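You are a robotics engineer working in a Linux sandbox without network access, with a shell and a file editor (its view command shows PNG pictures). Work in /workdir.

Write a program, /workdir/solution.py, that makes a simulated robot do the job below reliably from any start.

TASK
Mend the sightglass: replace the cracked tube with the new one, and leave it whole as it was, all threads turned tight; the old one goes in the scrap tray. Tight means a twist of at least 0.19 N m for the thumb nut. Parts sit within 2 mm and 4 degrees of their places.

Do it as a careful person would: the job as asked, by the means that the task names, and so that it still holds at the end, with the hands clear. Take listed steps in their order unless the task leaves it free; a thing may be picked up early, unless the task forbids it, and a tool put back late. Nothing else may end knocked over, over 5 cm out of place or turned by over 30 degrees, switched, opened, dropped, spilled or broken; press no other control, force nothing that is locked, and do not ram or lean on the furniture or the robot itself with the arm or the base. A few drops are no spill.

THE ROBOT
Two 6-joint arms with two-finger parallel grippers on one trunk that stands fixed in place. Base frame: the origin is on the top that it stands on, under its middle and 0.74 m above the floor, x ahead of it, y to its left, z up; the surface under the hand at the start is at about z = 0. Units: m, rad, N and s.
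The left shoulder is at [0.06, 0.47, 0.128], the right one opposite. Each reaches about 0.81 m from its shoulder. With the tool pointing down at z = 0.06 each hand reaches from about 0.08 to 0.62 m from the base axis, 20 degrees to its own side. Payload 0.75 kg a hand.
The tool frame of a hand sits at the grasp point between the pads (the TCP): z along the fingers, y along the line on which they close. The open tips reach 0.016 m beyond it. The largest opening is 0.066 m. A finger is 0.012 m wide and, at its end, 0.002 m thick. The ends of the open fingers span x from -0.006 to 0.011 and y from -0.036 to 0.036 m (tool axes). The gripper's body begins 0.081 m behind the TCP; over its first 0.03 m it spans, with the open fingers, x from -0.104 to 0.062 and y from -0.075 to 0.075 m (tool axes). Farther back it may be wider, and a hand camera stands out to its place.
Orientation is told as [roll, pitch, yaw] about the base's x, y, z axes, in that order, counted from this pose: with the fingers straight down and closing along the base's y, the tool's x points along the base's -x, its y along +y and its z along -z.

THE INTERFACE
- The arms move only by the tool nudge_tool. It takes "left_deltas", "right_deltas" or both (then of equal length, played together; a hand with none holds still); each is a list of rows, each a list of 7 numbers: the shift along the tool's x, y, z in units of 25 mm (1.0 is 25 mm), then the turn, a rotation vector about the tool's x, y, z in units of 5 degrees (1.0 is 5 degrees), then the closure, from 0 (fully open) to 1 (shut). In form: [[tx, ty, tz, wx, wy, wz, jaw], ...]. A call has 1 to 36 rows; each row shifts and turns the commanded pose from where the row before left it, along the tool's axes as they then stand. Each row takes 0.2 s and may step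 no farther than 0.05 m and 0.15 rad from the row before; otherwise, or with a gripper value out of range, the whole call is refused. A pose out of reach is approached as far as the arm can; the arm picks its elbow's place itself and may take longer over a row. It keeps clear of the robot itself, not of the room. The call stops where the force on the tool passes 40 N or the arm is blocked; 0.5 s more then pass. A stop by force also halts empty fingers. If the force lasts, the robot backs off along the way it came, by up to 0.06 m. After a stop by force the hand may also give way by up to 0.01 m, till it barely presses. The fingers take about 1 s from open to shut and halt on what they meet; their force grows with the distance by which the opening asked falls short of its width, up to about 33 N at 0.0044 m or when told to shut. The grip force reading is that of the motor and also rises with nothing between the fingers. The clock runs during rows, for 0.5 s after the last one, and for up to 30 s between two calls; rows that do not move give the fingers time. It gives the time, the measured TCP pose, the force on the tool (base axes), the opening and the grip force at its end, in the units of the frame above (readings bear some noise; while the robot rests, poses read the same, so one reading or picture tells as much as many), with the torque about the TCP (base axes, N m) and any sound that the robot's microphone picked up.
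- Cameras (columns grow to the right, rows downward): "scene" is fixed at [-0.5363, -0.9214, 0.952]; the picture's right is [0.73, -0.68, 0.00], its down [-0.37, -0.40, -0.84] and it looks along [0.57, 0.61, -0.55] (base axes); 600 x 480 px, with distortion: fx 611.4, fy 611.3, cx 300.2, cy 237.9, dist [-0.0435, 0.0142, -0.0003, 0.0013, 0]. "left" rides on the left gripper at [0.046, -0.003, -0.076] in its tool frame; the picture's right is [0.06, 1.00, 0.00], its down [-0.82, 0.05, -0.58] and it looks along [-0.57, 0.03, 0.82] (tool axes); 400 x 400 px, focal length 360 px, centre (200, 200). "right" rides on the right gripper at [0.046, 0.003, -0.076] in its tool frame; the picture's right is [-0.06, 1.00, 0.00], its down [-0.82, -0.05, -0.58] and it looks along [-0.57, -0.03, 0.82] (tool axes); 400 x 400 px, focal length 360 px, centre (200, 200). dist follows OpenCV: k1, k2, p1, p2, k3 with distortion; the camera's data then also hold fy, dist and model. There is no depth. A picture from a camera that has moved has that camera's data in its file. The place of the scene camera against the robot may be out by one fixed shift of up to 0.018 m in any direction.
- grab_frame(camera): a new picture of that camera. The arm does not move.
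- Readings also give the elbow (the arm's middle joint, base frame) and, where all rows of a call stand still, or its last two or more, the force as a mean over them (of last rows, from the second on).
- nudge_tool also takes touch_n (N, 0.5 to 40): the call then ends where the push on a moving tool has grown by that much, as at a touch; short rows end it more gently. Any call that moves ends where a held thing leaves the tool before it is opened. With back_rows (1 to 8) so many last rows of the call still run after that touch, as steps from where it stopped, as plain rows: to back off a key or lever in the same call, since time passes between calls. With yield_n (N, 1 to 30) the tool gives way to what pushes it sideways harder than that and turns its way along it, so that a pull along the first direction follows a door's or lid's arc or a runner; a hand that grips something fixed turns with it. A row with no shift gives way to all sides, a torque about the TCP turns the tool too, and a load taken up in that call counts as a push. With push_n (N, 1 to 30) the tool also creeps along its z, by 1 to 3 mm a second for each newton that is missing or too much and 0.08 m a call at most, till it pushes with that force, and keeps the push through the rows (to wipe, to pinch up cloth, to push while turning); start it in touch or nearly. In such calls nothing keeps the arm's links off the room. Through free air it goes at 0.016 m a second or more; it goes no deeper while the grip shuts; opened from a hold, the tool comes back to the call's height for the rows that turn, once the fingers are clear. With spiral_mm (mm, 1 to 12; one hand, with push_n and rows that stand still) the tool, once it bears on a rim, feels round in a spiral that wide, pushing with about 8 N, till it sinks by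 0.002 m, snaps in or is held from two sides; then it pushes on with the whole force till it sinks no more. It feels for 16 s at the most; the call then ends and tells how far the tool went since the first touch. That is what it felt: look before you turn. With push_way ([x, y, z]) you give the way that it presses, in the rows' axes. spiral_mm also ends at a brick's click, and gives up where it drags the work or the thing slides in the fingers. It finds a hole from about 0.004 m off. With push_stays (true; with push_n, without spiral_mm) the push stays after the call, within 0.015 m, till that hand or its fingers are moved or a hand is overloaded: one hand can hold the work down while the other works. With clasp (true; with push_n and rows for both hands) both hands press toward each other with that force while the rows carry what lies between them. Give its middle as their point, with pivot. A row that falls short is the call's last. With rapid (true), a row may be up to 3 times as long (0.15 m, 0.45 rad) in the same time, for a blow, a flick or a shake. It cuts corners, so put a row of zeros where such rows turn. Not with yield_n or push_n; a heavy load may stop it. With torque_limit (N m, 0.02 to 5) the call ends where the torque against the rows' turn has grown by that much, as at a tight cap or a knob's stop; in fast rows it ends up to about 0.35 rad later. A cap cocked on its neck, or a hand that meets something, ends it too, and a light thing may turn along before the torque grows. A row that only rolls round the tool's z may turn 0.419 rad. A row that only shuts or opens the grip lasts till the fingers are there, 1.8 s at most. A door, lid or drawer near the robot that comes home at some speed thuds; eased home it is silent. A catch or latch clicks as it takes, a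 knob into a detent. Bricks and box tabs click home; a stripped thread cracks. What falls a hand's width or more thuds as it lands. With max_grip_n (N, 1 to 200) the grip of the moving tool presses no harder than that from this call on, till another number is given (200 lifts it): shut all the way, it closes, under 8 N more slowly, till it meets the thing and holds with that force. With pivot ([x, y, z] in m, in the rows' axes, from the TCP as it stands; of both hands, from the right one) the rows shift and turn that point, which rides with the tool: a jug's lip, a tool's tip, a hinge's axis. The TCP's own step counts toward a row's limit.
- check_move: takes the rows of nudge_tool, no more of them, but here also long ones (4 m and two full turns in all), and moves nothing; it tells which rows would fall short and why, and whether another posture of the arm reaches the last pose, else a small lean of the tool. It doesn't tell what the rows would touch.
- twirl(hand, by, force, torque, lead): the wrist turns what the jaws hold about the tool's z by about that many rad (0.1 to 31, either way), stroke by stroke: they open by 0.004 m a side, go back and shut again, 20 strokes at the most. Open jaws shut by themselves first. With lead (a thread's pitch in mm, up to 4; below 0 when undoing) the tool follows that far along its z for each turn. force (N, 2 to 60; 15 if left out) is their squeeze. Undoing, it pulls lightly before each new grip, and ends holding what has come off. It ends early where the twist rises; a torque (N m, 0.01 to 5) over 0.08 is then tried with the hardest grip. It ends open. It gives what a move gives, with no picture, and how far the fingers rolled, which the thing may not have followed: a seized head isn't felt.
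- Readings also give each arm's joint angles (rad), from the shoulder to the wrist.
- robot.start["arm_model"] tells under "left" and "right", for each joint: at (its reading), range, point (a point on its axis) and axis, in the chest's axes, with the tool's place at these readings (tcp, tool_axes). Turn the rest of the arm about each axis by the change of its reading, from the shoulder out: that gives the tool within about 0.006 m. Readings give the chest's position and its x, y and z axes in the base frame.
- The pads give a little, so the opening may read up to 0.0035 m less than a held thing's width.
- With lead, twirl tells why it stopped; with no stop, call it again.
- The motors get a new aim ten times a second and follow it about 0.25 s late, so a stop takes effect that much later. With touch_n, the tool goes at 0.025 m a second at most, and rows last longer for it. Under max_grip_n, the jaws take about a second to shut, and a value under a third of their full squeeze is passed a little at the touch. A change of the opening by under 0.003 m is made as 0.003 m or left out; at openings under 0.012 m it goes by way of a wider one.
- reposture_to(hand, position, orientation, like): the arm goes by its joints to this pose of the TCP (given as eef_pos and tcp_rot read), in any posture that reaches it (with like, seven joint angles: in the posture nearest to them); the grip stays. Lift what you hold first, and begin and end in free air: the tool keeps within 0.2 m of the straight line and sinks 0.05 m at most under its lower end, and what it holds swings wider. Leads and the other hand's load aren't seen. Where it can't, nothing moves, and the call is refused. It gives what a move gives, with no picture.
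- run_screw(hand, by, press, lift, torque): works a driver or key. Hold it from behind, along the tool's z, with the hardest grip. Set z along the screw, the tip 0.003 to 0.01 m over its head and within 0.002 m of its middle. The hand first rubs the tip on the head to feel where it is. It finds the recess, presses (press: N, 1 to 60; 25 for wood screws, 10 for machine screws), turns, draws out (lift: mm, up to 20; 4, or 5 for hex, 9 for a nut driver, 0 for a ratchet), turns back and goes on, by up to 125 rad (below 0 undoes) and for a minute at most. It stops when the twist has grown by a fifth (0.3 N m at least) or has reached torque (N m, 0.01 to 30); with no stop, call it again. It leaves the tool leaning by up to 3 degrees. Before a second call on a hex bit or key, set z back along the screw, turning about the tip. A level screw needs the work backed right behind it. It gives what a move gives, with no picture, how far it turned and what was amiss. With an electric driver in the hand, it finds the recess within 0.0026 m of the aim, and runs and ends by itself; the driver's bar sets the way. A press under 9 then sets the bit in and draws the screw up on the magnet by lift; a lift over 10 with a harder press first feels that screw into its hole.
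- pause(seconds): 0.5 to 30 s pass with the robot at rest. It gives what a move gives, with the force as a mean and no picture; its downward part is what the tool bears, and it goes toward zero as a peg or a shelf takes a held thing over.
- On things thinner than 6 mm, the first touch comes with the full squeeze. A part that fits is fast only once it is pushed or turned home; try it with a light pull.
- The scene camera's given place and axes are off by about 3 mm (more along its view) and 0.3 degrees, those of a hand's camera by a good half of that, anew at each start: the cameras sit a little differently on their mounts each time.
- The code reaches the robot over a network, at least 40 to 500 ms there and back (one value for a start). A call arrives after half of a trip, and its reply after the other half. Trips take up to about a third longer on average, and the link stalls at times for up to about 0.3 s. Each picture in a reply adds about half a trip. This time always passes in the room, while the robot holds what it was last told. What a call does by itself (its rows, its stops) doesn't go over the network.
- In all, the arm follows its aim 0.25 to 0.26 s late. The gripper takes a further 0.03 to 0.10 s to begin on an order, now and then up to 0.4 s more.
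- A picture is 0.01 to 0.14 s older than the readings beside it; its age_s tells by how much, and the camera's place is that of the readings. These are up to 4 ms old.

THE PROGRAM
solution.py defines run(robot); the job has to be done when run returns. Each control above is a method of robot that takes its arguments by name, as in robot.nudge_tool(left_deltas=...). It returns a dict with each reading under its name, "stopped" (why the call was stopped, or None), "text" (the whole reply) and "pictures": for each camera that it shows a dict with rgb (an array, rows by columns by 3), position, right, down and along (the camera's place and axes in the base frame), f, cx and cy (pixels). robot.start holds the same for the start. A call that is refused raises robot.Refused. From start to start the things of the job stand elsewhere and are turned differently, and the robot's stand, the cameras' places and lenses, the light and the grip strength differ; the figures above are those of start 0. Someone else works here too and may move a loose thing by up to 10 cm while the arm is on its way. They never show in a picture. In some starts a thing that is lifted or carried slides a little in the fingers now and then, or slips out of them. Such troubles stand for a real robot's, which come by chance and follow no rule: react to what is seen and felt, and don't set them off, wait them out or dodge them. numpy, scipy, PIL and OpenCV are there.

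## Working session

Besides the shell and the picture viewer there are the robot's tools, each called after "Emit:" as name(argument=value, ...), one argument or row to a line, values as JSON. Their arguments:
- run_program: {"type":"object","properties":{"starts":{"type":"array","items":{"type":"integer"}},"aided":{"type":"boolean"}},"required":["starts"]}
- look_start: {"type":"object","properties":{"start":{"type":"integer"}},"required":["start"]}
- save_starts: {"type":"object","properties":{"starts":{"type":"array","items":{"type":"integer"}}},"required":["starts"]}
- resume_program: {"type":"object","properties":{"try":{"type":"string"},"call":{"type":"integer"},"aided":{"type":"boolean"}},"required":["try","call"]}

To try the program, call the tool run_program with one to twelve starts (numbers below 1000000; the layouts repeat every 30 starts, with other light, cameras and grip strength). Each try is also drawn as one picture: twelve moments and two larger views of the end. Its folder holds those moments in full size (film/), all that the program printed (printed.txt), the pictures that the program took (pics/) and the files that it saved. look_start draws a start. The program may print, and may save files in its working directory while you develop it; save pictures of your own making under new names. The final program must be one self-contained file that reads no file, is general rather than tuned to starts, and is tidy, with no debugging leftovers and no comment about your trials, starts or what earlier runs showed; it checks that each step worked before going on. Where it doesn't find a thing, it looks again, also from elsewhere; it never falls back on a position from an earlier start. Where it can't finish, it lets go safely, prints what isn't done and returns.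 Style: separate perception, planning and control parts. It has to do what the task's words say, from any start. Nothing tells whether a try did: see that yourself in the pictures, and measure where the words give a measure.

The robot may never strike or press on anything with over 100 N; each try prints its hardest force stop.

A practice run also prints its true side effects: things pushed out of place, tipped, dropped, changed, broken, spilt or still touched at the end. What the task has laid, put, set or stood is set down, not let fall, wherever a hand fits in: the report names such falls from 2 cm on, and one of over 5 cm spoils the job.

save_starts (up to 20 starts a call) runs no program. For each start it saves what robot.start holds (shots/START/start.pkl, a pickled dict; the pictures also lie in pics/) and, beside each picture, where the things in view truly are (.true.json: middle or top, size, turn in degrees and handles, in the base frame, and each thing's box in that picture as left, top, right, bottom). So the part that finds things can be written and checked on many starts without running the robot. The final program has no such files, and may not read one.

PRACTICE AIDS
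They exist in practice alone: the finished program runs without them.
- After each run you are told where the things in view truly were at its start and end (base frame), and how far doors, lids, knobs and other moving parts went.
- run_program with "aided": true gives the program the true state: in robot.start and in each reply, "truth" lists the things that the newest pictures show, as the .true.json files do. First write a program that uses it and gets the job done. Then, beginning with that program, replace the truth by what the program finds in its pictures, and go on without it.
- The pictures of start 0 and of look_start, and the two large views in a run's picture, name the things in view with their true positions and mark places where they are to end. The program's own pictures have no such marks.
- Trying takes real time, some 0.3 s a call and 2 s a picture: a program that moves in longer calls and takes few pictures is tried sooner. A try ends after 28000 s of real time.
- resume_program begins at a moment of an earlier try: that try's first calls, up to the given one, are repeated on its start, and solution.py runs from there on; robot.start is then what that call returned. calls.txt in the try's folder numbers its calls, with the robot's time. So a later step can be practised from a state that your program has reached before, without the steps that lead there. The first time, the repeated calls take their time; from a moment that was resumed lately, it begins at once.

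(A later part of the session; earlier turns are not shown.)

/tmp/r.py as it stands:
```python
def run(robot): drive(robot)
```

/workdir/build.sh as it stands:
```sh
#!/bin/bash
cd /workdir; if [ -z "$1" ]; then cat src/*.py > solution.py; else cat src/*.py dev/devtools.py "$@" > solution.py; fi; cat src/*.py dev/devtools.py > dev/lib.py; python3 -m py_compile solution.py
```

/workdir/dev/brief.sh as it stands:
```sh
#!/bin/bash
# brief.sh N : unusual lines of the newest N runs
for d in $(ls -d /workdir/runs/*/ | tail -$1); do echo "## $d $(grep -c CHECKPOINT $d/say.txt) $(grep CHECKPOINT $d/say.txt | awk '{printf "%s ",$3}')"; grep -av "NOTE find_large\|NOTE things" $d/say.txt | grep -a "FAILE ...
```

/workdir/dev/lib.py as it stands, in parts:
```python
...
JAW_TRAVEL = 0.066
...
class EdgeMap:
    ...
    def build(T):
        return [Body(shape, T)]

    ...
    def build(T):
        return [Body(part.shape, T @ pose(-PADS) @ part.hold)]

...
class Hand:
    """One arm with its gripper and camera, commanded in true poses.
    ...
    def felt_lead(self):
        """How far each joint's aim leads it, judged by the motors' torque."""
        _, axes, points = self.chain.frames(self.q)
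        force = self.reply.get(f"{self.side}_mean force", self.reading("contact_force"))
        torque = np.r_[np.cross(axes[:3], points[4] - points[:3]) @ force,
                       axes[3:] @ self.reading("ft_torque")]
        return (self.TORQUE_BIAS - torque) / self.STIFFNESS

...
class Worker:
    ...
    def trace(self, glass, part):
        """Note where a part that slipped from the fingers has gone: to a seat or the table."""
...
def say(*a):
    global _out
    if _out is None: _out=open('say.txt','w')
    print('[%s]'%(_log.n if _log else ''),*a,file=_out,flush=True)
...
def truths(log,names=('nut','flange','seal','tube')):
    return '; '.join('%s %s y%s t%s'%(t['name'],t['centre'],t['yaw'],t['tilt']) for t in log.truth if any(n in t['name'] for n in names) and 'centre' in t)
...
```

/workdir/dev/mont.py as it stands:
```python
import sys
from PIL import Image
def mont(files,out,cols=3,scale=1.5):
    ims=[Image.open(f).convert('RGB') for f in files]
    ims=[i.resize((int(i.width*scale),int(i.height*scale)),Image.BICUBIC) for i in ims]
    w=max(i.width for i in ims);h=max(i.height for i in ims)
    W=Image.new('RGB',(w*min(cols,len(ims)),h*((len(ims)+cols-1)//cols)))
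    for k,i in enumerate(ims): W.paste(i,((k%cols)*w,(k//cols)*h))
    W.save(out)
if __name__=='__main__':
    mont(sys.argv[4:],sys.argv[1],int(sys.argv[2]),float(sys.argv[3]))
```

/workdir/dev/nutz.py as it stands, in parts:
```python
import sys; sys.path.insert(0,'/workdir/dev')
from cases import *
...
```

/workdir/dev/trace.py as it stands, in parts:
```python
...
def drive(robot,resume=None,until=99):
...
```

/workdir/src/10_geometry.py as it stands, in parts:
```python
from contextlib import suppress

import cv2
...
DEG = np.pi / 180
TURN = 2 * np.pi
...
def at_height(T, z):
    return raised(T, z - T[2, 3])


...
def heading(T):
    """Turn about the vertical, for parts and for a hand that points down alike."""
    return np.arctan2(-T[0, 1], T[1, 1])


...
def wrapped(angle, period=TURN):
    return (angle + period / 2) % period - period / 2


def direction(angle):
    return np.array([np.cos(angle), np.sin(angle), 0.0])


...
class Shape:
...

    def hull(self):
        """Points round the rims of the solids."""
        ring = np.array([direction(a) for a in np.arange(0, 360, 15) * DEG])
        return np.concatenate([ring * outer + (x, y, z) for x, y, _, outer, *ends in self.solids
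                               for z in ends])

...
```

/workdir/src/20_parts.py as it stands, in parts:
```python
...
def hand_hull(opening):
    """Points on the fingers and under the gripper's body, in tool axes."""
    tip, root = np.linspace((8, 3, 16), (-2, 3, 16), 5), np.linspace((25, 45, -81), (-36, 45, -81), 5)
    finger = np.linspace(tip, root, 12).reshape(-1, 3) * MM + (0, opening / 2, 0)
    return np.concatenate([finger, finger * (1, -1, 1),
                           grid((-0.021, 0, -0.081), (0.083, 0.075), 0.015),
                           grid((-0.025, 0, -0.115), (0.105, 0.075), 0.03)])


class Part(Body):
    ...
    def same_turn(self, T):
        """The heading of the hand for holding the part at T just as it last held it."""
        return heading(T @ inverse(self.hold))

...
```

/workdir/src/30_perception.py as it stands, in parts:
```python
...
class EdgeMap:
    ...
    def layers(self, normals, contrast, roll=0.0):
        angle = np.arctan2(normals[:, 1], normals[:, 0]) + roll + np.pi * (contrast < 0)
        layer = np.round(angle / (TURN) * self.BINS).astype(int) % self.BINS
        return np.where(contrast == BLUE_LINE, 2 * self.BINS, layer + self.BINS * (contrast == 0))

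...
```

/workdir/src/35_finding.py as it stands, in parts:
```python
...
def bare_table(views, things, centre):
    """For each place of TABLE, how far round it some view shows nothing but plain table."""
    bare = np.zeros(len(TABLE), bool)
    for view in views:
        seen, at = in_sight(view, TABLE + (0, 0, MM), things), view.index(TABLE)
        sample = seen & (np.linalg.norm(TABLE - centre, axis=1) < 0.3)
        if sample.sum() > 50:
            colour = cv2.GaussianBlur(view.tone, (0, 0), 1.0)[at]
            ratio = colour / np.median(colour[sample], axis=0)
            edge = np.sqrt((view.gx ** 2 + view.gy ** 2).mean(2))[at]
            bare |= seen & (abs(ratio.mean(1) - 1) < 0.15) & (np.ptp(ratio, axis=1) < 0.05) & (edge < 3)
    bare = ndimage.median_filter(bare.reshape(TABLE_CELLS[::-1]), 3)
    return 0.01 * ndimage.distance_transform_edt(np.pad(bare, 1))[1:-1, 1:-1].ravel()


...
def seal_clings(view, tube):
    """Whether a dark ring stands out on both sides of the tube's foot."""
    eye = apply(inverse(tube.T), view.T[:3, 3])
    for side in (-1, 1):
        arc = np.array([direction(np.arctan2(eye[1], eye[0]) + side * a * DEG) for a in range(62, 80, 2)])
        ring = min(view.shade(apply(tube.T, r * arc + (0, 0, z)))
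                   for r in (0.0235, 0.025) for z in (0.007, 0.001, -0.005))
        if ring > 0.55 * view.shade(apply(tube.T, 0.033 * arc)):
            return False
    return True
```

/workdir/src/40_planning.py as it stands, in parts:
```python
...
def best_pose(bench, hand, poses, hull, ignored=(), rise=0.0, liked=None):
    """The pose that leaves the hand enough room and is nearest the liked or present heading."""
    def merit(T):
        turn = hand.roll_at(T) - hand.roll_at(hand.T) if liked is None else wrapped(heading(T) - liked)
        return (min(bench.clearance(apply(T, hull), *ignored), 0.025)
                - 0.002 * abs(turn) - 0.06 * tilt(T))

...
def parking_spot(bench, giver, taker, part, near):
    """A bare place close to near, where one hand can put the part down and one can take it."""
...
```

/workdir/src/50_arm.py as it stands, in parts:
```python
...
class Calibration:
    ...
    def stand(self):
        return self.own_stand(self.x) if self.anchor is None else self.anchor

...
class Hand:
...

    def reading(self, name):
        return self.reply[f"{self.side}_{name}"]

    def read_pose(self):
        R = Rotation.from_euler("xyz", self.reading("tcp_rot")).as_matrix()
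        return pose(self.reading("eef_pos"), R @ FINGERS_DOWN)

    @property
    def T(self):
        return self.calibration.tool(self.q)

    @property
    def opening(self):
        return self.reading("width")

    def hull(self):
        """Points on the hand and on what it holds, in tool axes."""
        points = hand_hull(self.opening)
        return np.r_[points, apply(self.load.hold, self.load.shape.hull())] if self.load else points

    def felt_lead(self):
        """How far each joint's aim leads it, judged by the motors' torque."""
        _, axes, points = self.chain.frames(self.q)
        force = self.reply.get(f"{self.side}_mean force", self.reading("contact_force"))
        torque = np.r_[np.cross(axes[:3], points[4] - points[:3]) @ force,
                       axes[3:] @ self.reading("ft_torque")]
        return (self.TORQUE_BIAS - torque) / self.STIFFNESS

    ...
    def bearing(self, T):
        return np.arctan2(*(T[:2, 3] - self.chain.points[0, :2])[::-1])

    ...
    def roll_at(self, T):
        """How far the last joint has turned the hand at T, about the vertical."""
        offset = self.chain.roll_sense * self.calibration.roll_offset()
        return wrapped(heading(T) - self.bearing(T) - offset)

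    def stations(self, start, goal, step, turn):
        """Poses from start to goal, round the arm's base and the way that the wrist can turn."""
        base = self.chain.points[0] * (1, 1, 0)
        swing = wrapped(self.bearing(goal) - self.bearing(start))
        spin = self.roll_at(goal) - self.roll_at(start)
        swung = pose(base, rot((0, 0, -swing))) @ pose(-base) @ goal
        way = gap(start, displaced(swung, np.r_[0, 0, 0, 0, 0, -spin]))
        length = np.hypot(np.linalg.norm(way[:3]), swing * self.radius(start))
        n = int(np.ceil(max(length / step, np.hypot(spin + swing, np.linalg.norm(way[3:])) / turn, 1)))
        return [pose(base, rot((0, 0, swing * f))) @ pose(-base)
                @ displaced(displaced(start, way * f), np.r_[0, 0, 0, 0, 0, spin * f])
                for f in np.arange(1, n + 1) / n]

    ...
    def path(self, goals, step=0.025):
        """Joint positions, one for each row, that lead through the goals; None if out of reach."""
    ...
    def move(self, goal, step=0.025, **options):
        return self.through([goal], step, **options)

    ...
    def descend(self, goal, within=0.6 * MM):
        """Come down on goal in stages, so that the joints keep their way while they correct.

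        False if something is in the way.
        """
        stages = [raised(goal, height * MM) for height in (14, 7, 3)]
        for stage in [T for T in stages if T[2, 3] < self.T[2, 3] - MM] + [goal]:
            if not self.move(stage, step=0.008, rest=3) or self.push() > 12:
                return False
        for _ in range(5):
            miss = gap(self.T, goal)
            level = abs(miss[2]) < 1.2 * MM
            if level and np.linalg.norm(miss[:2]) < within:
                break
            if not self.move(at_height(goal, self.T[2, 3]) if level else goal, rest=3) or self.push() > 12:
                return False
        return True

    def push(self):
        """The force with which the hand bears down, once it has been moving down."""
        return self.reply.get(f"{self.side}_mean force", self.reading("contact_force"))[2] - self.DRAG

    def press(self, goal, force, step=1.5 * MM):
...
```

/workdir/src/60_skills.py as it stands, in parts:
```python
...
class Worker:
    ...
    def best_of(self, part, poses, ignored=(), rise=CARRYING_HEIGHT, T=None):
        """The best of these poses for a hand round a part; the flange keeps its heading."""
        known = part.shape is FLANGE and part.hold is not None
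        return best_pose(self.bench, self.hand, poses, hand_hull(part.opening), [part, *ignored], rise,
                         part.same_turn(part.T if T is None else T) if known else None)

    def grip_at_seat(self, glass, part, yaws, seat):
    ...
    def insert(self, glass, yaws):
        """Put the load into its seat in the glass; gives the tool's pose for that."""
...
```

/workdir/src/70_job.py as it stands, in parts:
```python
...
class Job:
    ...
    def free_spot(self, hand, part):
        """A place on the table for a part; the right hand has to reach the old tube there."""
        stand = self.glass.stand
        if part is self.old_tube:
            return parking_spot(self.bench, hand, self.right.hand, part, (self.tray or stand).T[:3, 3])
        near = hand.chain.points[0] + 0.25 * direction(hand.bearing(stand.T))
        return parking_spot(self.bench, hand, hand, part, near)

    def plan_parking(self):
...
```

```bash
cd /workdir && cat dev/ed.py && cat > /tmp/e.py <<'E'
import sys; sys.path.insert(0,'/workdir/dev')
def rep(f,a,b):
    f='/workdir/src/'+f; s=open(f).read(); assert s.count(a)==1,(f,a,s.count(a)); open(f,'w').write(s.replace(a,b))
rep('10_geometry.py','from contextlib import suppress\n','''"""Mend the sight glass: put the new tube in place of the cracked one, and scrap that.

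Parts of this file, in order: geometry, the parts' shapes, perception, planning, control,
and the job itself.
"""

from contextlib import suppress
''')
rep('20_parts.py','''    tip, root = np.linspace((8, 3, 16), (-2, 3, 16), 5), np.linspace((25, 45, -81), (-36, 45, -81), 5)
''','''    tip = np.linspace((8, 3, 16), (-2, 3, 16), 5)
    root = np.linspace((25, 45, -81), (-36, 45, -81), 5)
''')
rep('30_perception.py','angle / (TURN)','angle / TURN')
rep('35_finding.py','''            bare |= seen & (abs(ratio.mean(1) - 1) < 0.15) & (np.ptp(ratio, axis=1) < 0.05) & (edge < 3)
''','''            plain = (abs(ratio.mean(1) - 1) < 0.15) & (np.ptp(ratio, axis=1) < 0.05) & (edge < 3)
            bare |= seen & plain
''')
rep('35_finding.py','''    for side in (-1, 1):
        arc = np.array([direction(np.arctan2(eye[1], eye[0]) + side * a * DEG) for a in range(62, 80, 2)])
''','''    front = np.arctan2(eye[1], eye[0])
    for side in (-1, 1):
        arc = np.array([direction(front + side * a * DEG) for a in range(62, 80, 2)])
''')
rep('40_planning.py','''        turn = hand.roll_at(T) - hand.roll_at(hand.T) if liked is None else wrapped(heading(T) - liked)
''','''        if liked is None:
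            turn = hand.roll_at(T) - hand.roll_at(hand.T)
        else:
            turn = wrapped(heading(T) - liked)
''')
rep('50_arm.py','''        n = int(np.ceil(max(length / step, np.hypot(spin + swing, np.linalg.norm(way[3:])) / turn, 1)))
''','''        angle = np.hypot(spin + swing, np.linalg.norm(way[3:]))
        n = int(np.ceil(max(length / step, angle / turn, 1)))
''')
rep('50_arm.py','''            if not self.move(at_height(goal, self.T[2, 3]) if level else goal, rest=3) or self.push() > 12:
''','''            aim = at_height(goal, self.T[2, 3]) if level else goal
            if not self.move(aim, rest=3) or self.push() > 12:
''')
rep('50_arm.py','''        return self.reply.get(f"{self.side}_mean force", self.reading("contact_force"))[2] - self.DRAG
''','''        return self.force[2] - self.DRAG
''')
rep('50_arm.py','''        force = self.reply.get(f"{self.side}_mean force", self.reading("contact_force"))
        torque = np.r_[np.cross(axes[:3], points[4] - points[:3]) @ force,
''','''        torque = np.r_[np.cross(axes[:3], points[4] - points[:3]) @ self.force,
''')
rep('50_arm.py','''    def hull(self):
        """Points on the hand''','''    @property
    def force(self):
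        return self.reply.get(f"{self.side}_mean force", self.reading("contact_force"))

    def hull(self):
        """Points on the hand''')
rep('60_skills.py','''        return best_pose(self.bench, self.hand, poses, hand_hull(part.opening), [part, *ignored], rise,
                         part.same_turn(part.T if T is None else T) if known else None)
''','''        liked = part.same_turn(part.T if T is None else T) if known else None
        return best_pose(self.bench, self.hand, poses, hand_hull(part.opening), [part, *ignored],
                         rise, liked)
''')
rep('70_job.py','''            return parking_spot(self.bench, hand, self.right.hand, part, (self.tray or stand).T[:3, 3])
        near = hand.chain.points[0] + 0.25 * direction(hand.bearing(stand.T))
        return parking_spot(self.bench, hand, hand, part, near)
''','''            taker, near = self.right.hand, (self.tray or stand).T[:3, 3]
        else:
            taker, near = hand, hand.chain.points[0] + 0.25 * direction(hand.bearing(stand.T))
        return parking_spot(self.bench, hand, taker, part, near)
''')
E
python3 /tmp/e.py; ./build.sh; awk 'length>100{print FILENAME":"FNR": "length}' src/*.py
cat > dev/unused.py <<'E'
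import ast,re,collections
s=open('/workdir/solution.py').read(); t=ast.parse(s)
loads=collections.Counter(); defs=[]
for n in ast.walk(t):
    if isinstance(n,ast.Name): (loads.update([n.id]) if isinstance(n.ctx,ast.Load) else defs.append(n.id))
    if isinstance(n,ast.Attribute): (loads.update([n.attr]) if isinstance(n.ctx,ast.Load) else defs.append(n.attr))
    if isinstance(n,(ast.FunctionDef,ast.ClassDef)): defs.append(n.name)
print('unused:',sorted({d for d in defs if not loads[d] and not d.startswith('_')}))
for f in ast.walk(t):
    if isinstance(f,ast.FunctionDef):
        l={n.id for n in ast.walk(f) if isinstance(n,ast.Name) and isinstance(n.ctx,ast.Load)}
        st={n.id for n in ast.walk(f) if isinstance(n,ast.Name) and isinstance(n.ctx,ast.Store)}|{a.arg for a in f.args.args}
        u=st-l-{'_','self'}
        if u: print(f.name,u)
E
python3 dev/unused.py; cp solution.py dev/solution_v1.py
```

```text
def rep(f,a,b):
    s=open(f).read(); assert s.count(a)==1,(f,a,s.count(a)); open(f,'w').write(s.replace(a,b))
def between(f,a,b,new):
    s=open(f).read(); i=s.index(a); j=s.index(b,i) if b else len(s); open(f,'w').write(s[:i]+new+s[j:])
unused: []
```

Emit:
run_program(
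  starts=[213,214,215,216,217,218,219,220,221,222,223,224],
)

```text
start 213: the program ran to its end; ended at 1423 s after 923 calls; force stops 0; side effects: none; picture: runs/051_start213/film.png
truly, at the start (base frame, m): rubber seal middle [0.17, 0.11, 0.063], turned -90.0 degrees; new tube middle [0.051, 0.316, 0.038], turned 94.0 degrees; top flange middle [0.17, 0.11, 0.152], turned -90.0 degrees; thumb nut middle [0.214, 0.11, 0.164], turned -90.0 degrees; thumb nut middle [0.148, 0.148, 0.164], turned -90.0 degrees; thumb nut middle [0.148, 0.072, 0.164], turned -90.0 degrees; cracked tube middle [0.17, 0.11, 0.099], turned -90.0 degrees; leaflet middle [0.422, 0.431, 0.133], turned -75.0 degrees
truly, at the end (base frame, m): rubber seal middle [0.17, 0.109, 0.063], turned -88.0 degrees; new tube middle [0.17, 0.109, 0.099], turned 63.0 degrees; rubber seal middle [0.17, 0.109, 0.134], turned -134.0 degrees; top flange middle [0.17, 0.11, 0.152], turned -89.0 degrees; thumb nut middle [0.214, 0.11, 0.163], turned 96.0 degrees; thumb nut middle [0.148, 0.148, 0.163], turned 166.0 degrees; thumb nut middle [0.148, 0.072, 0.164], turned 160.0 degrees; cracked tube middle [0.34, -0.095, 0.042], turned -103.0 degrees; leaflet middle [0.422, 0.431, 0.133], turned -75.0 degrees
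The sight glass is mended and the cracked tube is in the scrap tray.

start 214: the program ran to its end; ended at 1427 s after 850 calls; force stops 0; side effects: none; picture: runs/051_start214/film.png
truly, at the start (base frame, m): new tube middle [0.033, 0.313, 0.038], turned 145.0 degrees; top flange middle [0.17, 0.11, 0.152], turned -90.0 degrees; thumb nut middle [0.214, 0.11, 0.164], turned -90.0 degrees; thumb nut middle [0.148, 0.148, 0.164], turned -90.0 degrees; thumb nut middle [0.148, 0.072, 0.164], turned -90.0 degrees; cracked tube middle [0.17, 0.11, 0.099], turned -90.0 degrees; scrap tray top [0.26, -0.135, 0.004], turned -85.0 degrees; leaflet middle [0.424, 0.314, 0.133], turned -77.0 degrees
truly, at the end (base frame, m): new tube middle [0.169, 0.111, 0.099], turned 130.0 degrees; rubber seal middle [0.17, 0.11, 0.134], turned -135.0 degrees; top flange middle [0.169, 0.11, 0.152], turned -90.0 degrees; thumb nut middle [0.214, 0.11, 0.164], turned -44.0 degrees; thumb nut middle [0.148, 0.148, 0.164], turned -26.0 degrees; thumb nut middle [0.148, 0.072, 0.164], turned -36.0 degrees; cracked tube middle [0.259, -0.137, 0.042], turned -77.0 degrees; leaflet middle [0.424, 0.314, 0.133], turned -77.0 degrees
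The sight glass is mended and the cracked tube is in the scrap tray.

start 215: the program ran to its end; ended at 1511 s after 902 calls; force stops 0; side effects: none; picture: runs/051_start215/film.png
truly, at the start (base frame, m): new tube middle [0.015, 0.102, 0.038], turned 33.0 degrees; top flange middle [0.17, 0.11, 0.152], turned -90.0 degrees; thumb nut middle [0.214, 0.11, 0.164], turned -90.0 degrees; thumb nut middle [0.148, 0.148, 0.164], turned -90.0 degrees; thumb nut middle [0.148, 0.072, 0.164], turned -90.0 degrees; cracked tube middle [0.17, 0.11, 0.099], turned -90.0 degrees; scrap tray top [0.198, -0.226, 0.004], turned -66.0 degrees; leaflet middle [0.453, 0.317, 0.133], turned -81.0 degrees; scrap tray middle [0.198, -0.226, 0.02], turned -66.0 degrees
truly, at the end (base frame, m): rubber seal middle [0.171, 0.111, 0.063], turned -90.0 degrees; new tube middle [0.171, 0.111, 0.099], turned 46.0 degrees; top flange middle [0.17, 0.11, 0.152], turned -90.0 degrees; thumb nut middle [0.214, 0.11, 0.164], turned -79.0 degrees; thumb nut middle [0.148, 0.148, 0.164], turned -68.0 degrees; thumb nut middle [0.148, 0.072, 0.164], turned -28.0 degrees; cracked tube middle [0.197, -0.226, 0.042], turned -74.0 degrees; leaflet middle [0.453, 0.317, 0.133], turned -81.0 degrees; scrap tray middle [0.198, -0.226, 0.02], turned -66.0 degrees
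The sight glass is mended and the cracked tube is in the scrap tray.

start 216: the program ran to its end; ended at 1444 s after 856 calls; force stops 0; side effects: none; picture: runs/051_start216/film.png
truly, at the start (base frame, m): new tube middle [0.13, 0.277, 0.038], turned -169.0 degrees; top flange middle [0.12, 0.11, 0.152], turned -90.0 degrees; thumb nut middle [0.164, 0.11, 0.164], turned -90.0 degrees; thumb nut middle [0.098, 0.148, 0.164], turned -90.0 degrees; thumb nut middle [0.098, 0.072, 0.164], turned -90.0 degrees; cracked tube middle [0.12, 0.11, 0.099], turned -90.0 degrees; scrap tray top [0.013, -0.22, 0.004], turned -106.0 degrees; leaflet middle [0.433, 0.25, 0.133], turned -88.0 degrees
truly, at the end (base frame, m): new tube middle [0.121, 0.111, 0.099], turned 176.0 degrees; top flange middle [0.12, 0.11, 0.152], turned -90.0 degrees; thumb nut middle [0.164, 0.11, 0.164], turned -35.0 degrees; thumb nut middle [0.098, 0.148, 0.164], turned -48.0 degrees; thumb nut middle [0.098, 0.072, 0.164], turned -41.0 degrees; cracked tube middle [0.013, -0.217, 0.042], turned -74.0 degrees; leaflet middle [0.433, 0.25, 0.133], turned -88.0 degrees
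The sight glass is mended and the cracked tube is in the scrap tray.

start 217: the program ran to its end; ended at 1433 s after 857 calls; force stops 0; side effects: none; picture: runs/051_start217/film.png
truly, at the start (base frame, m): new tube middle [0.082, 0.327, 0.038], turned -100.0 degrees; top flange middle [0.17, 0.11, 0.152], turned -90.0 degrees; thumb nut middle [0.214, 0.11, 0.164], turned -90.0 degrees; thumb nut middle [0.148, 0.148, 0.164], turned -90.0 degrees; thumb nut middle [0.148, 0.072, 0.164], turned -90.0 degrees; cracked tube middle [0.17, 0.11, 0.099], turned -90.0 degrees; scrap tray top [0.293, -0.226, 0.004], turned -91.0 degrees; leaflet middle [0.477, 0.177, 0.133], turned -80.0 degrees; scrap tray middle [0.293, -0.226, 0.02], turned -91.0 degrees
truly, at the end (base frame, m): new tube middle [0.171, 0.11, 0.099], turned -145.0 degrees; rubber seal middle [0.17, 0.111, 0.134], turned 180.0 degrees; top flange middle [0.171, 0.11, 0.152], turned -90.0 degrees; thumb nut middle [0.214, 0.11, 0.164], turned -55.0 degrees; thumb nut middle [0.148, 0.148, 0.164], turned -24.0 degrees; thumb nut middle [0.148, 0.072, 0.164], turned -78.0 degrees; cracked tube middle [0.295, -0.229, 0.042], turned -120.0 degrees; scrap tray middle [0.293, -0.226, 0.02], turned -91.0 degrees; leaflet middle [0.477, 0.177, 0.133], turned -80.0 degrees
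The sight glass is mended and the cracked tube is in the scrap tray.

start 218: the program ran to its end; ended at 1493 s after 850 calls; force stops 0; side effects: none; picture: runs/051_start218/film.png
truly, at the start (base frame, m): new tube middle [0.337, 0.201, 0.038], turned -148.0 degrees; top flange middle [0.17, 0.11, 0.152], turned -90.0 degrees; thumb nut middle [0.214, 0.11, 0.164], turned -90.0 degrees; thumb nut middle [0.148, 0.148, 0.164], turned -90.0 degrees; thumb nut middle [0.148, 0.072, 0.164], turned -90.0 degrees; cracked tube middle [0.17, 0.11, 0.099], turned -90.0 degrees; scrap tray top [0.267, -0.105, 0.004], turned -116.0 degrees; leaflet middle [0.509, 0.208, 0.133], turned -91.0 degrees
truly, at the end (base frame, m): rubber seal middle [0.17, 0.11, 0.063], turned -90.0 degrees; new tube middle [0.17, 0.109, 0.099], turned -149.0 degrees; rubber seal middle [0.169, 0.109, 0.134], turned -115.0 degrees; top flange middle [0.17, 0.109, 0.152], turned -90.0 degrees; thumb nut middle [0.214, 0.11, 0.164], turned -72.0 degrees; thumb nut middle [0.148, 0.148, 0.164], turned -23.0 degrees; thumb nut middle [0.148, 0.072, 0.164], turned -15.0 degrees; cracked tube middle [0.269, -0.101, 0.042], turned -107.0 degrees; leaflet middle [0.509, 0.208, 0.133], turned -91.0 degrees
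The sight glass is mended and the cracked tube is in the scrap tray.

start 219: the program ran to its end; ended at 1555 s after 872 calls; force stops 0; side effects: none; picture: runs/051_start219/film.png
truly, at the start (base frame, m): new tube middle [0.264, 0.258, 0.038], turned 98.0 degrees; top flange middle [0.17, 0.11, 0.152], turned -90.0 degrees; thumb nut middle [0.214, 0.11, 0.164], turned -90.0 degrees; thumb nut middle [0.148, 0.148, 0.164], turned -90.0 degrees; thumb nut middle [0.148, 0.072, 0.164], turned -90.0 degrees; cracked tube middle [0.17, 0.11, 0.099], turned -90.0 degrees; scrap tray top [0.294, -0.101, 0.004], turned -118.0 degrees; leaflet middle [0.437, 0.353, 0.133], turned -95.0 degrees
truly, at the end (base frame, m): new tube middle [0.17, 0.11, 0.099], turned 0.0 degrees; rubber seal middle [0.17, 0.111, 0.134], turned -120.0 degrees; top flange middle [0.17, 0.111, 0.152], turned -90.0 degrees; thumb nut middle [0.214, 0.11, 0.164], turned -107.0 degrees; thumb nut middle [0.148, 0.148, 0.164], turned -64.0 degrees; thumb nut middle [0.148, 0.072, 0.164], turned -59.0 degrees; cracked tube middle [0.292, -0.106, 0.042], turned -120.0 degrees; scrap tray top [0.294, -0.101, 0.004], turned -118.0 degrees; leaflet middle [0.437, 0.353, 0.133], turned -95.0 degrees
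The sight glass is mended and the cracked tube is in the scrap tray.

start 220: the program ran to its end; ended at 1489 s after 938 calls; force stops 0; side effects: none; picture: runs/051_start220/film.png
truly, at the start (base frame, m): new tube middle [0.166, 0.231, 0.038], turned 153.0 degrees; top flange middle [0.17, 0.06, 0.152], turned -90.0 degrees; thumb nut middle [0.214, 0.06, 0.164], turned -90.0 degrees; thumb nut middle [0.148, 0.098, 0.164], turned -90.0 degrees; thumb nut middle [0.148, 0.022, 0.164], turned -90.0 degrees; cracked tube middle [0.17, 0.06, 0.099], turned -90.0 degrees; scrap tray top [0.083, -0.248, 0.004], turned -77.0 degrees; leaflet middle [0.398, 0.253, 0.133], turned -95.0 degrees; scrap tray middle [0.083, -0.248, 0.02], turned -77.0 degrees
truly, at the end (base frame, m): new tube middle [0.171, 0.06, 0.099], turned 167.0 degrees; rubber seal middle [0.171, 0.06, 0.134], turned -88.0 degrees; top flange middle [0.171, 0.059, 0.152], turned -90.0 degrees; thumb nut middle [0.214, 0.06, 0.164], turned -85.0 degrees; thumb nut middle [0.148, 0.098, 0.164], turned -42.0 degrees; thumb nut middle [0.148, 0.022, 0.164], turned -20.0 degrees; cracked tube middle [0.083, -0.253, 0.042], turned -117.0 degrees; leaflet middle [0.398, 0.253, 0.133], turned -95.0 degrees; scrap tray middle [0.083, -0.248, 0.02], turned -77.0 degrees
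The sight glass is mended and the cracked tube is in the scrap tray.

start 221: the program ran to its end; ended at 1597 s after 887 calls; force stops 0; side effects: none; picture: runs/051_start221/film.png
truly, at the start (base frame, m): rubber seal middle [0.17, 0.11, 0.063], turned -90.0 degrees; new tube middle [0.122, 0.29, 0.038], turned 110.0 degrees; top flange middle [0.17, 0.11, 0.152], turned -90.0 degrees; thumb nut middle [0.214, 0.11, 0.164], turned -90.0 degrees; thumb nut middle [0.148, 0.148, 0.164], turned -90.0 degrees; thumb nut middle [0.148, 0.072, 0.164], turned -90.0 degrees; cracked tube middle [0.17, 0.11, 0.099], turned -90.0 degrees; scrap tray top [0.247, -0.11, 0.004], turned -72.0 degrees; leaflet middle [0.494, 0.353, 0.133], turned -96.0 degrees
truly, at the end (base frame, m): rubber seal middle [0.169, 0.11, 0.063], turned -90.0 degrees; new tube middle [0.169, 0.11, 0.099], turned 111.0 degrees; rubber seal middle [0.17, 0.11, 0.134], turned 166.0 degrees; top flange middle [0.17, 0.11, 0.152], turned -90.0 degrees; thumb nut middle [0.214, 0.11, 0.164], turned -64.0 degrees; thumb nut middle [0.148, 0.148, 0.164], turned -26.0 degrees; thumb nut middle [0.148, 0.072, 0.164], turned -17.0 degrees; cracked tube middle [0.249, -0.11, 0.042], turned -119.0 degrees; scrap tray top [0.247, -0.11, 0.004], turned -72.0 degrees; leaflet middle [0.494, 0.353, 0.133], turned -96.0 degrees
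The sight glass is mended and the cracked tube is in the scrap tray.

start 222: the program ran to its end; ended at 1668 s after 828 calls; force stops 0; side effects: none; picture: runs/051_start222/film.png
truly, at the start (base frame, m): new tube middle [0.177, 0.243, 0.038], turned 141.0 degrees; top flange middle [0.17, 0.11, 0.152], turned -90.0 degrees; thumb nut middle [0.214, 0.11, 0.164], turned -90.0 degrees; thumb nut middle [0.148, 0.148, 0.164], turned -90.0 degrees; thumb nut middle [0.148, 0.072, 0.164], turned -90.0 degrees; cracked tube middle [0.17, 0.11, 0.099], turned -90.0 degrees; scrap tray top [0.325, -0.191, 0.004], turned -52.0 degrees; leaflet middle [0.402, 0.268, 0.133], turned -82.0 degrees; scrap tray middle [0.325, -0.191, 0.02], turned -52.0 degrees
truly, at the end (base frame, m): rubber seal middle [0.17, 0.11, 0.063], turned -88.0 degrees; new tube middle [0.17, 0.11, 0.099], turned 80.0 degrees; rubber seal middle [0.17, 0.11, 0.134], turned -117.0 degrees; top flange middle [0.17, 0.11, 0.152], turned -90.0 degrees; thumb nut middle [0.214, 0.11, 0.164], turned -75.0 degrees; thumb nut middle [0.148, 0.148, 0.164], turned -54.0 degrees; thumb nut middle [0.148, 0.072, 0.164], turned -70.0 degrees; cracked tube middle [0.328, -0.188, 0.042], turned -133.0 degrees; scrap tray top [0.325, -0.191, 0.004], turned -52.0 degrees; leaflet middle [0.402, 0.268, 0.133], turned -82.0 degrees; scrap tray middle [0.325, -0.191, 0.02], turned -52.0 degrees
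The sight glass is mended and the cracked tube is in the scrap tray.

start 223: the program ran to its end; ended at 1342 s after 859 calls; force stops 0; side effects: none; picture: runs/051_start223/film.png
truly, at the start (base frame, m): new tube middle [0.054, 0.109, 0.038], turned 137.0 degrees; top flange middle [0.17, 0.11, 0.152], turned -90.0 degrees; thumb nut middle [0.214, 0.11, 0.164], turned -90.0 degrees; thumb nut middle [0.148, 0.148, 0.164], turned -90.0 degrees; thumb nut middle [0.148, 0.072, 0.164], turned -90.0 degrees; cracked tube middle [0.17, 0.11, 0.099], turned -90.0 degrees; scrap tray top [0.212, -0.172, 0.004], turned -71.0 degrees; leaflet middle [0.374, 0.402, 0.133], turned -96.0 degrees; scrap tray middle [0.212, -0.172, 0.02], turned -71.0 degrees
truly, at the end (base frame, m): new tube middle [0.17, 0.11, 0.099], turned -148.0 degrees; rubber seal middle [0.17, 0.109, 0.134], turned -31.0 degrees; top flange middle [0.171, 0.11, 0.152], turned -90.0 degrees; thumb nut middle [0.214, 0.11, 0.164], turned -56.0 degrees; thumb nut middle [0.148, 0.148, 0.164], turned -119.0 degrees; thumb nut middle [0.148, 0.072, 0.164], turned -79.0 degrees; cracked tube middle [0.213, -0.173, 0.042], turned -126.0 degrees; scrap tray top [0.213, -0.172, 0.004], turned -71.0 degrees; leaflet middle [0.374, 0.402, 0.133], turned -96.0 degrees; scrap tray middle [0.213, -0.172, 0.02], turned -71.0 degrees
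The sight glass is mended and the cracked tube is in the scrap tray.

start 224: the program ran to its end; ended at 1597 s after 852 calls; force stops 0; side effects: none; picture: runs/051_start224/film.png
truly, at the start (base frame, m): rubber seal middle [0.17, 0.11, 0.063], turned -90.0 degrees; new tube middle [0.132, 0.231, 0.038], turned -91.0 degrees; top flange middle [0.17, 0.11, 0.152], turned -90.0 degrees; thumb nut middle [0.214, 0.11, 0.164], turned -90.0 degrees; thumb nut middle [0.148, 0.148, 0.164], turned -90.0 degrees; thumb nut middle [0.148, 0.072, 0.164], turned -90.0 degrees; cracked tube middle [0.17, 0.11, 0.099], turned -90.0 degrees; scrap tray top [0.3, -0.199, 0.004], turned -69.0 degrees; leaflet middle [0.435, 0.189, 0.133], turned -83.0 degrees; scrap tray middle [0.3, -0.199, 0.02], turned -69.0 degrees
truly, at the end (base frame, m): rubber seal middle [0.17, 0.11, 0.063], turned -90.0 degrees; new tube middle [0.17, 0.11, 0.099], turned -144.0 degrees; rubber seal middle [0.17, 0.11, 0.134], turned -125.0 degrees; top flange middle [0.17, 0.11, 0.152], turned -90.0 degrees; thumb nut middle [0.214, 0.11, 0.164], turned -54.0 degrees; thumb nut middle [0.148, 0.148, 0.164], turned -46.0 degrees; thumb nut middle [0.148, 0.072, 0.164], turned -23.0 degrees; cracked tube middle [0.3, -0.199, 0.042], turned -106.0 degrees; leaflet middle [0.435, 0.189, 0.133], turned -83.0 degrees; scrap tray middle [0.3, -0.199, 0.02], turned -69.0 degrees
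The sight glass is mended and the cracked tube is in the scrap tray.
```

View /workdir/runs/051_start213/film.png

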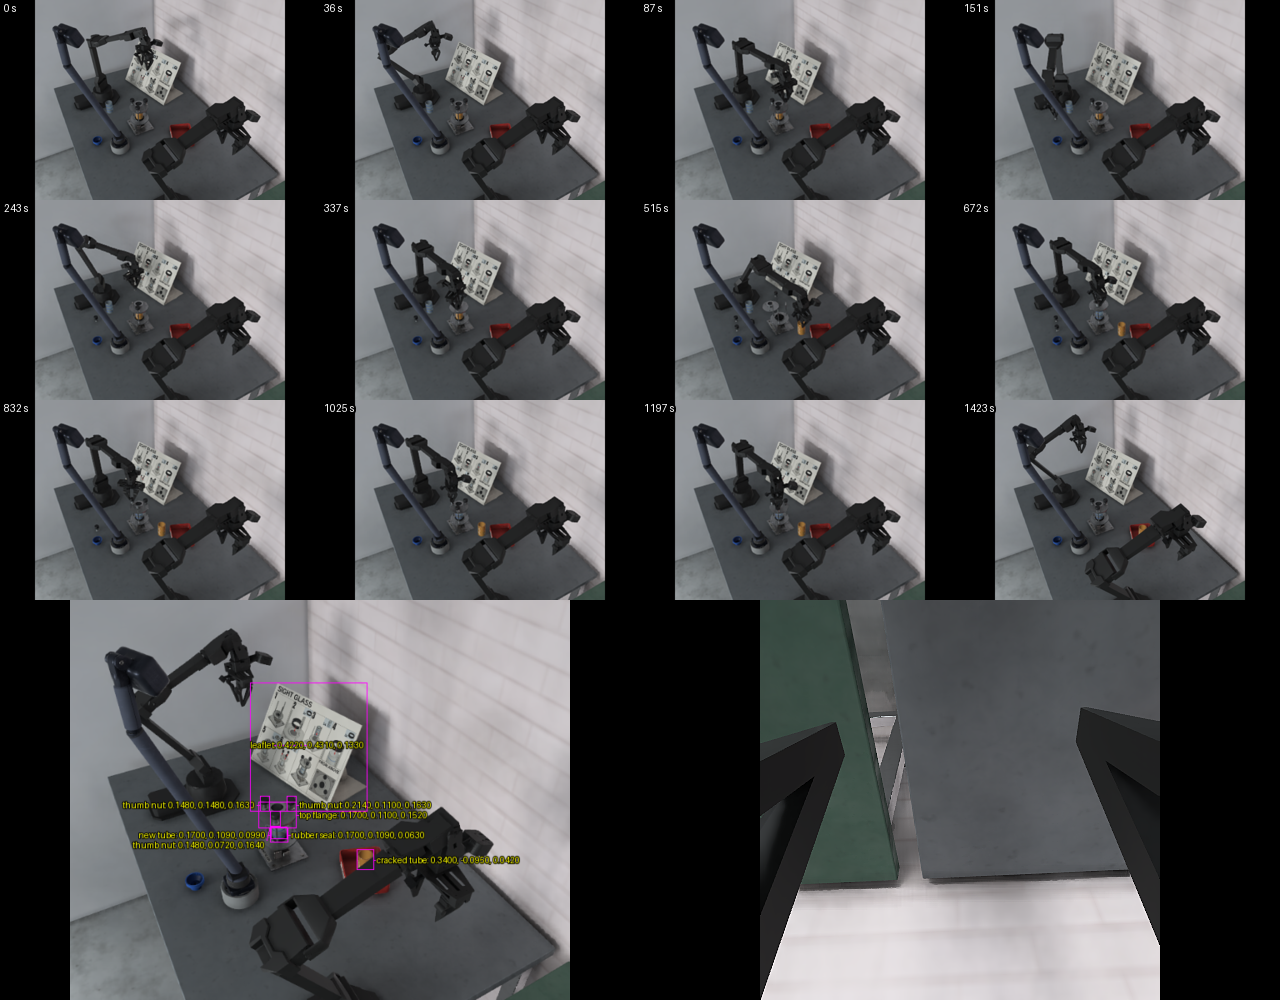

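```bash
cd /workdir; ls runs/051_start213 runs/051_start213/pics | tail -8; grep -h "scrap tray" shots/3/*.true.json shots/3/pics/*.true.json 2>/dev/null | head -2 | cut -c1-300; tail -3 runs/051_start213/calls.txt | cut -c1-200
```

```text
943_right.json
943_right.png
947_right.json
947_right.png
959_right.json
959_right.png
981_right.json
981_right.png
{"time_s": 0.0, "things": [{"name": "new tube", "centre": [0.051, 0.316, 0.038], "size": [0.044, 0.044, 0.076], "yaw": 94.0, "tilt": 0, "foot_top_z": [0.0, 0.076]}, {"name": "top flange", "centre": [0.17, 0.11, 0.152], "size": [0.104, 0.104, 0.033], "yaw": -90.0, "tilt": 0, "foot_top_z": [0.136, 0.1
{"time_s": 0.0, "things": [{"name": "new tube", "centre": [0.051, 0.316, 0.038], "size": [0.044, 0.044, 0.076], "yaw": 94.0, "tilt": 0, "foot_top_z": [0.0, 0.076]}, {"name": "top flange", "centre": [0.17, 0.11, 0.152], "size": [0.104, 0.104, 0.033], "yaw": -90.0, "tilt": 0, "foot_top_z": [0.136, 0.1
921 1415.5 s grab_frame
922 1416.4 s check_move
923 1423.2 s nudge_tool
```

```bash
cd /workdir && ls *.png dev/*.png /tmp/*leaf* 2>/dev/null | head -20; ls runs/051_start213/pics | grep png | head -14; python3 dev/mont.py /tmp/m.png 4 0.8 $(ls runs/051_start213/pics/*left.png | head -12)
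```

```text
/tmp/leaf.py
000_left.png
000_right.png
000_scene.png
001_scene.png
005_left.png
008_left.png
012_left.png
015_left.png
019_left.png
022_left.png
023_scene.png
027_left.png
030_left.png
034_left.png
```

View /tmp/m.png

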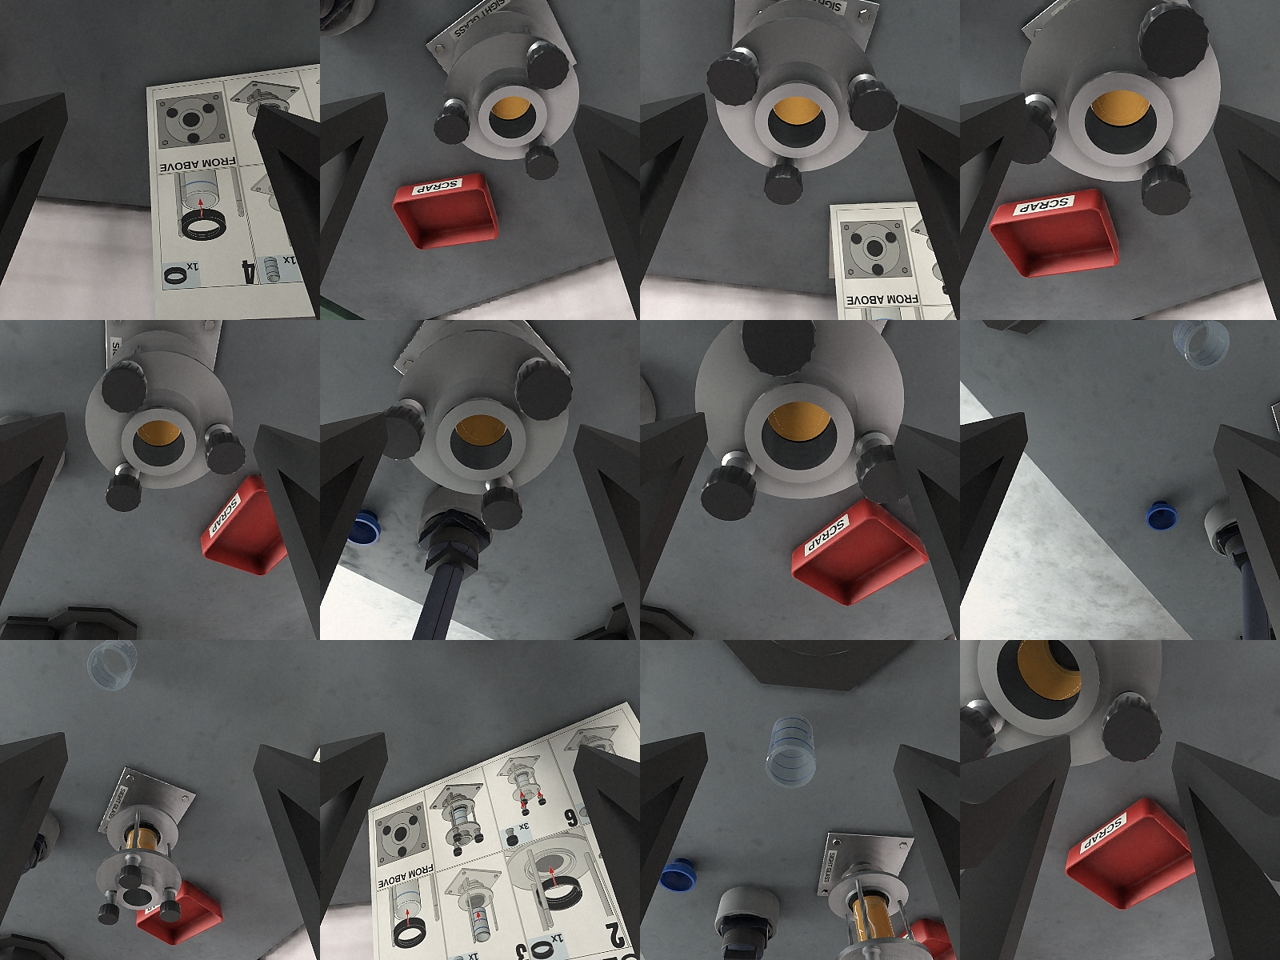

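```bash
cd /workdir && cat > dev/slip.py <<'E'

# ---- dev: let the load fall during the first travel after it was taken
SLIP=dict(name=None,rows=3,skip=0,done=False)
_send2=Hand.send
def _slip_send(self,rows,**o):
    import inspect
    if self.load and self.load.name==SLIP['name'] and not SLIP['done'] and any(f.function=='travel' for f in inspect.stack()[:4]):
        SLIP['done']=True; k=SLIP['rows']
        w=1-(self.opening+0.006)/JAW_TRAVEL
        rows=rows[:k]+[[*r[:6],w] for r in rows[k:k+2]]+[[0,0,0,0,0,0,1.0]]*2
        say('NOTE making it slip at',self.T[:3,3]*1e3)
        try: return _send2(self,rows,**o)
        except Dropped:
            self.lead=self.felt_lead(); raise
    return _send2(self,rows,**o)
Hand.send=_slip_send
E
cat > dev/sliptest.sh <<'E'
#!/bin/bash
# sliptest.sh run ck name rows until
cd /workdir; echo "def run(robot):
    SLIP.update(name='$3',rows=$4)
    drive(robot,('$1',$2),$5); say('NOTE end',truths(_log))" > /tmp/r.py; ./build.sh dev/trace.py dev/slip.py /tmp/r.py
E
chmod +x dev/sliptest.sh; dev/sliptest.sh 050_start181 439 'thumb nut' 2 9; python3 - <<'E'
import cv2
im=cv2.imread('/workdir/runs/051_start213/pics/034_left.png'); print(im.shape)
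E
```

```text
(400, 400, 3)
```

Emit:
resume_program(
  try="050_start181",
  call=439,
  aided=true,
)

```text
start 181: the program ran to its end; ended at 1013 s after 181 calls; force stops 0; side effects: none; picture: runs/052_start181/film.png
truly, at the start (base frame, m): rubber seal middle [0.22, 0.11, 0.063], turned -90.0 degrees; new tube middle [0.276, 0.314, 0.038], turned -121.0 degrees; top flange middle [0.22, 0.11, 0.152], turned -90.0 degrees; thumb nut middle [0.264, 0.11, 0.164], turned -90.0 degrees; thumb nut middle [0.198, 0.148, 0.164], turned -90.0 degrees; thumb nut middle [0.198, 0.072, 0.164], turned -90.0 degrees; cracked tube middle [0.22, 0.11, 0.099], turned -90.0 degrees; scrap tray top [0.287, -0.086, 0.004], turned -70.0 degrees; leaflet middle [0.488, 0.256, 0.133], turned -89.0 degrees; scrap tray middle [0.287, -0.086, 0.02], turned -70.0 degrees
truly, at the end (base frame, m): rubber seal middle [0.22, 0.109, 0.063], turned -91.0 degrees; new tube middle [0.22, 0.109, 0.099], turned -151.0 degrees; rubber seal middle [0.22, 0.109, 0.134], turned -122.0 degrees; top flange middle [0.22, 0.11, 0.152], turned -90.0 degrees; thumb nut middle [0.264, 0.11, 0.164], turned 94.0 degrees; thumb nut middle [0.198, 0.148, 0.164], turned 145.0 degrees; thumb nut middle [0.198, 0.072, 0.164], turned 130.0 degrees; cracked tube middle [0.162, -0.062, 0.038], turned -106.0 degrees; scrap tray top [0.287, -0.086, 0.004], turned -70.0 degrees; scrap tray middle [0.287, -0.086, 0.02], turned -70.0 degrees; can bell middle [-0.05, 0.09, 0.015], turned -77.0 degrees; leaflet middle [0.488, 0.256, 0.133], turned -89.0 degrees
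```

```bash
cd /workdir && dev/brief.sh 1 300 14
```

```text
## /workdir/runs/052_start181/ 1 620 
[457] NOTE making it slip at [179.88 272.13  54.67]
[458] NOTE dropped thumb nut [179.33 271.65 103.63] [([0.179, 0.271, 0.018], 0), ([-0.048, 0.209, 0.018], 0), ([-0.069, 0.288, 0.018], 0)]
[460] NOTE traced [179.33 271.65   0.  ] False
[620] NOTE end rubber seal [0.22, 0.109, 0.063] y-91.0 t0; new tube [0.22, 0.109, 0.099] y-151.0 t0; rubber seal [0.22, 0.109, 0.134] y-122.0 t180; top flange [0.22, 0.11, 0.152] y-90.0 t0; thumb nut [0.264, 0.11, 0.164] y94.0 t0; thumb nut [0.198, 0.148, 0.164] y145.0 t0; thumb nut [0.198, 0.072, 0
```

```bash
cd /workdir && cat > dev/slip.py <<'E'

# ---- dev: let the load fall during the first travel after it was taken
SLIPS=[]
_send2=Hand.send
def _slip_send(self,rows,**o):
    import inspect
    if self.load and SLIPS and self.load.name==SLIPS[0][0] and any(f.function=='travel' for f in inspect.stack()[:4]):
        k=SLIPS.pop(0)[1]
        if k is not None:
            w=1-(self.opening+0.006)/JAW_TRAVEL; k=min(k,len(rows)-3)
            rows=rows[:k]+[[*r[:6],w] for r in rows[k:k+3]]+[[0,0,0,0,0,0,1.0]]*2
            say('making it slip at',self.T[:3,3]*1e3)
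            try: _send2(self,rows,**o)
            except Dropped: pass
            self.lead=self.felt_lead(); self.load=None; raise Dropped
    return _send2(self,rows,**o)
Hand.send=_slip_send
E
cat > dev/sliptest.sh <<'E'
#!/bin/bash
# sliptest.sh run ck slips until
cd /workdir; echo "def run(robot):
    SLIPS.extend($3)
    drive(robot,('$1',$2),$4); say('NOTE end',truths(_log))" > /tmp/r.py; ./build.sh dev/trace.py dev/slip.py /tmp/r.py
E
dev/sliptest.sh 050_start181 329 "[('new tube',5),('upper seal',5),('top flange',4),('thumb nut',6)]" 9
```

```text
(no output)
```

Emit:
resume_program(
  try="050_start181",
  call=329,
  aided=true,
)

```text
start 181: the program ran to its end; ended at 779 s after 161 calls; force stops 0; side effects: none; picture: runs/053_start181/film.png
truly, at the start (base frame, m): rubber seal middle [0.22, 0.11, 0.063], turned -90.0 degrees; new tube middle [0.276, 0.314, 0.038], turned -121.0 degrees; top flange middle [0.22, 0.11, 0.152], turned -90.0 degrees; thumb nut middle [0.264, 0.11, 0.164], turned -90.0 degrees; thumb nut middle [0.198, 0.148, 0.164], turned -90.0 degrees; thumb nut middle [0.198, 0.072, 0.164], turned -90.0 degrees; cracked tube middle [0.22, 0.11, 0.099], turned -90.0 degrees; scrap tray top [0.287, -0.086, 0.004], turned -70.0 degrees; leaflet middle [0.488, 0.256, 0.133], turned -89.0 degrees; scrap tray middle [0.287, -0.086, 0.02], turned -70.0 degrees
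truly, at the end (base frame, m): rubber seal middle [0.22, 0.109, 0.063], turned -92.0 degrees; new tube middle [0.31, 0.344, 0.022], turned 146.0 degrees; rubber seal middle [0.279, 0.419, 0.006], turned -31.0 degrees; top flange middle [0.061, 0.249, 0.017], turned -105.0 degrees; thumb nut middle [0.18, 0.27, 0.018], turned -52.0 degrees; thumb nut middle [-0.048, 0.209, 0.018], turned -41.0 degrees; thumb nut middle [-0.069, 0.288, 0.018], turned -69.0 degrees; cracked tube middle [0.162, -0.062, 0.038], turned -106.0 degrees; scrap tray top [0.287, -0.086, 0.004], turned -70.0 degrees
```

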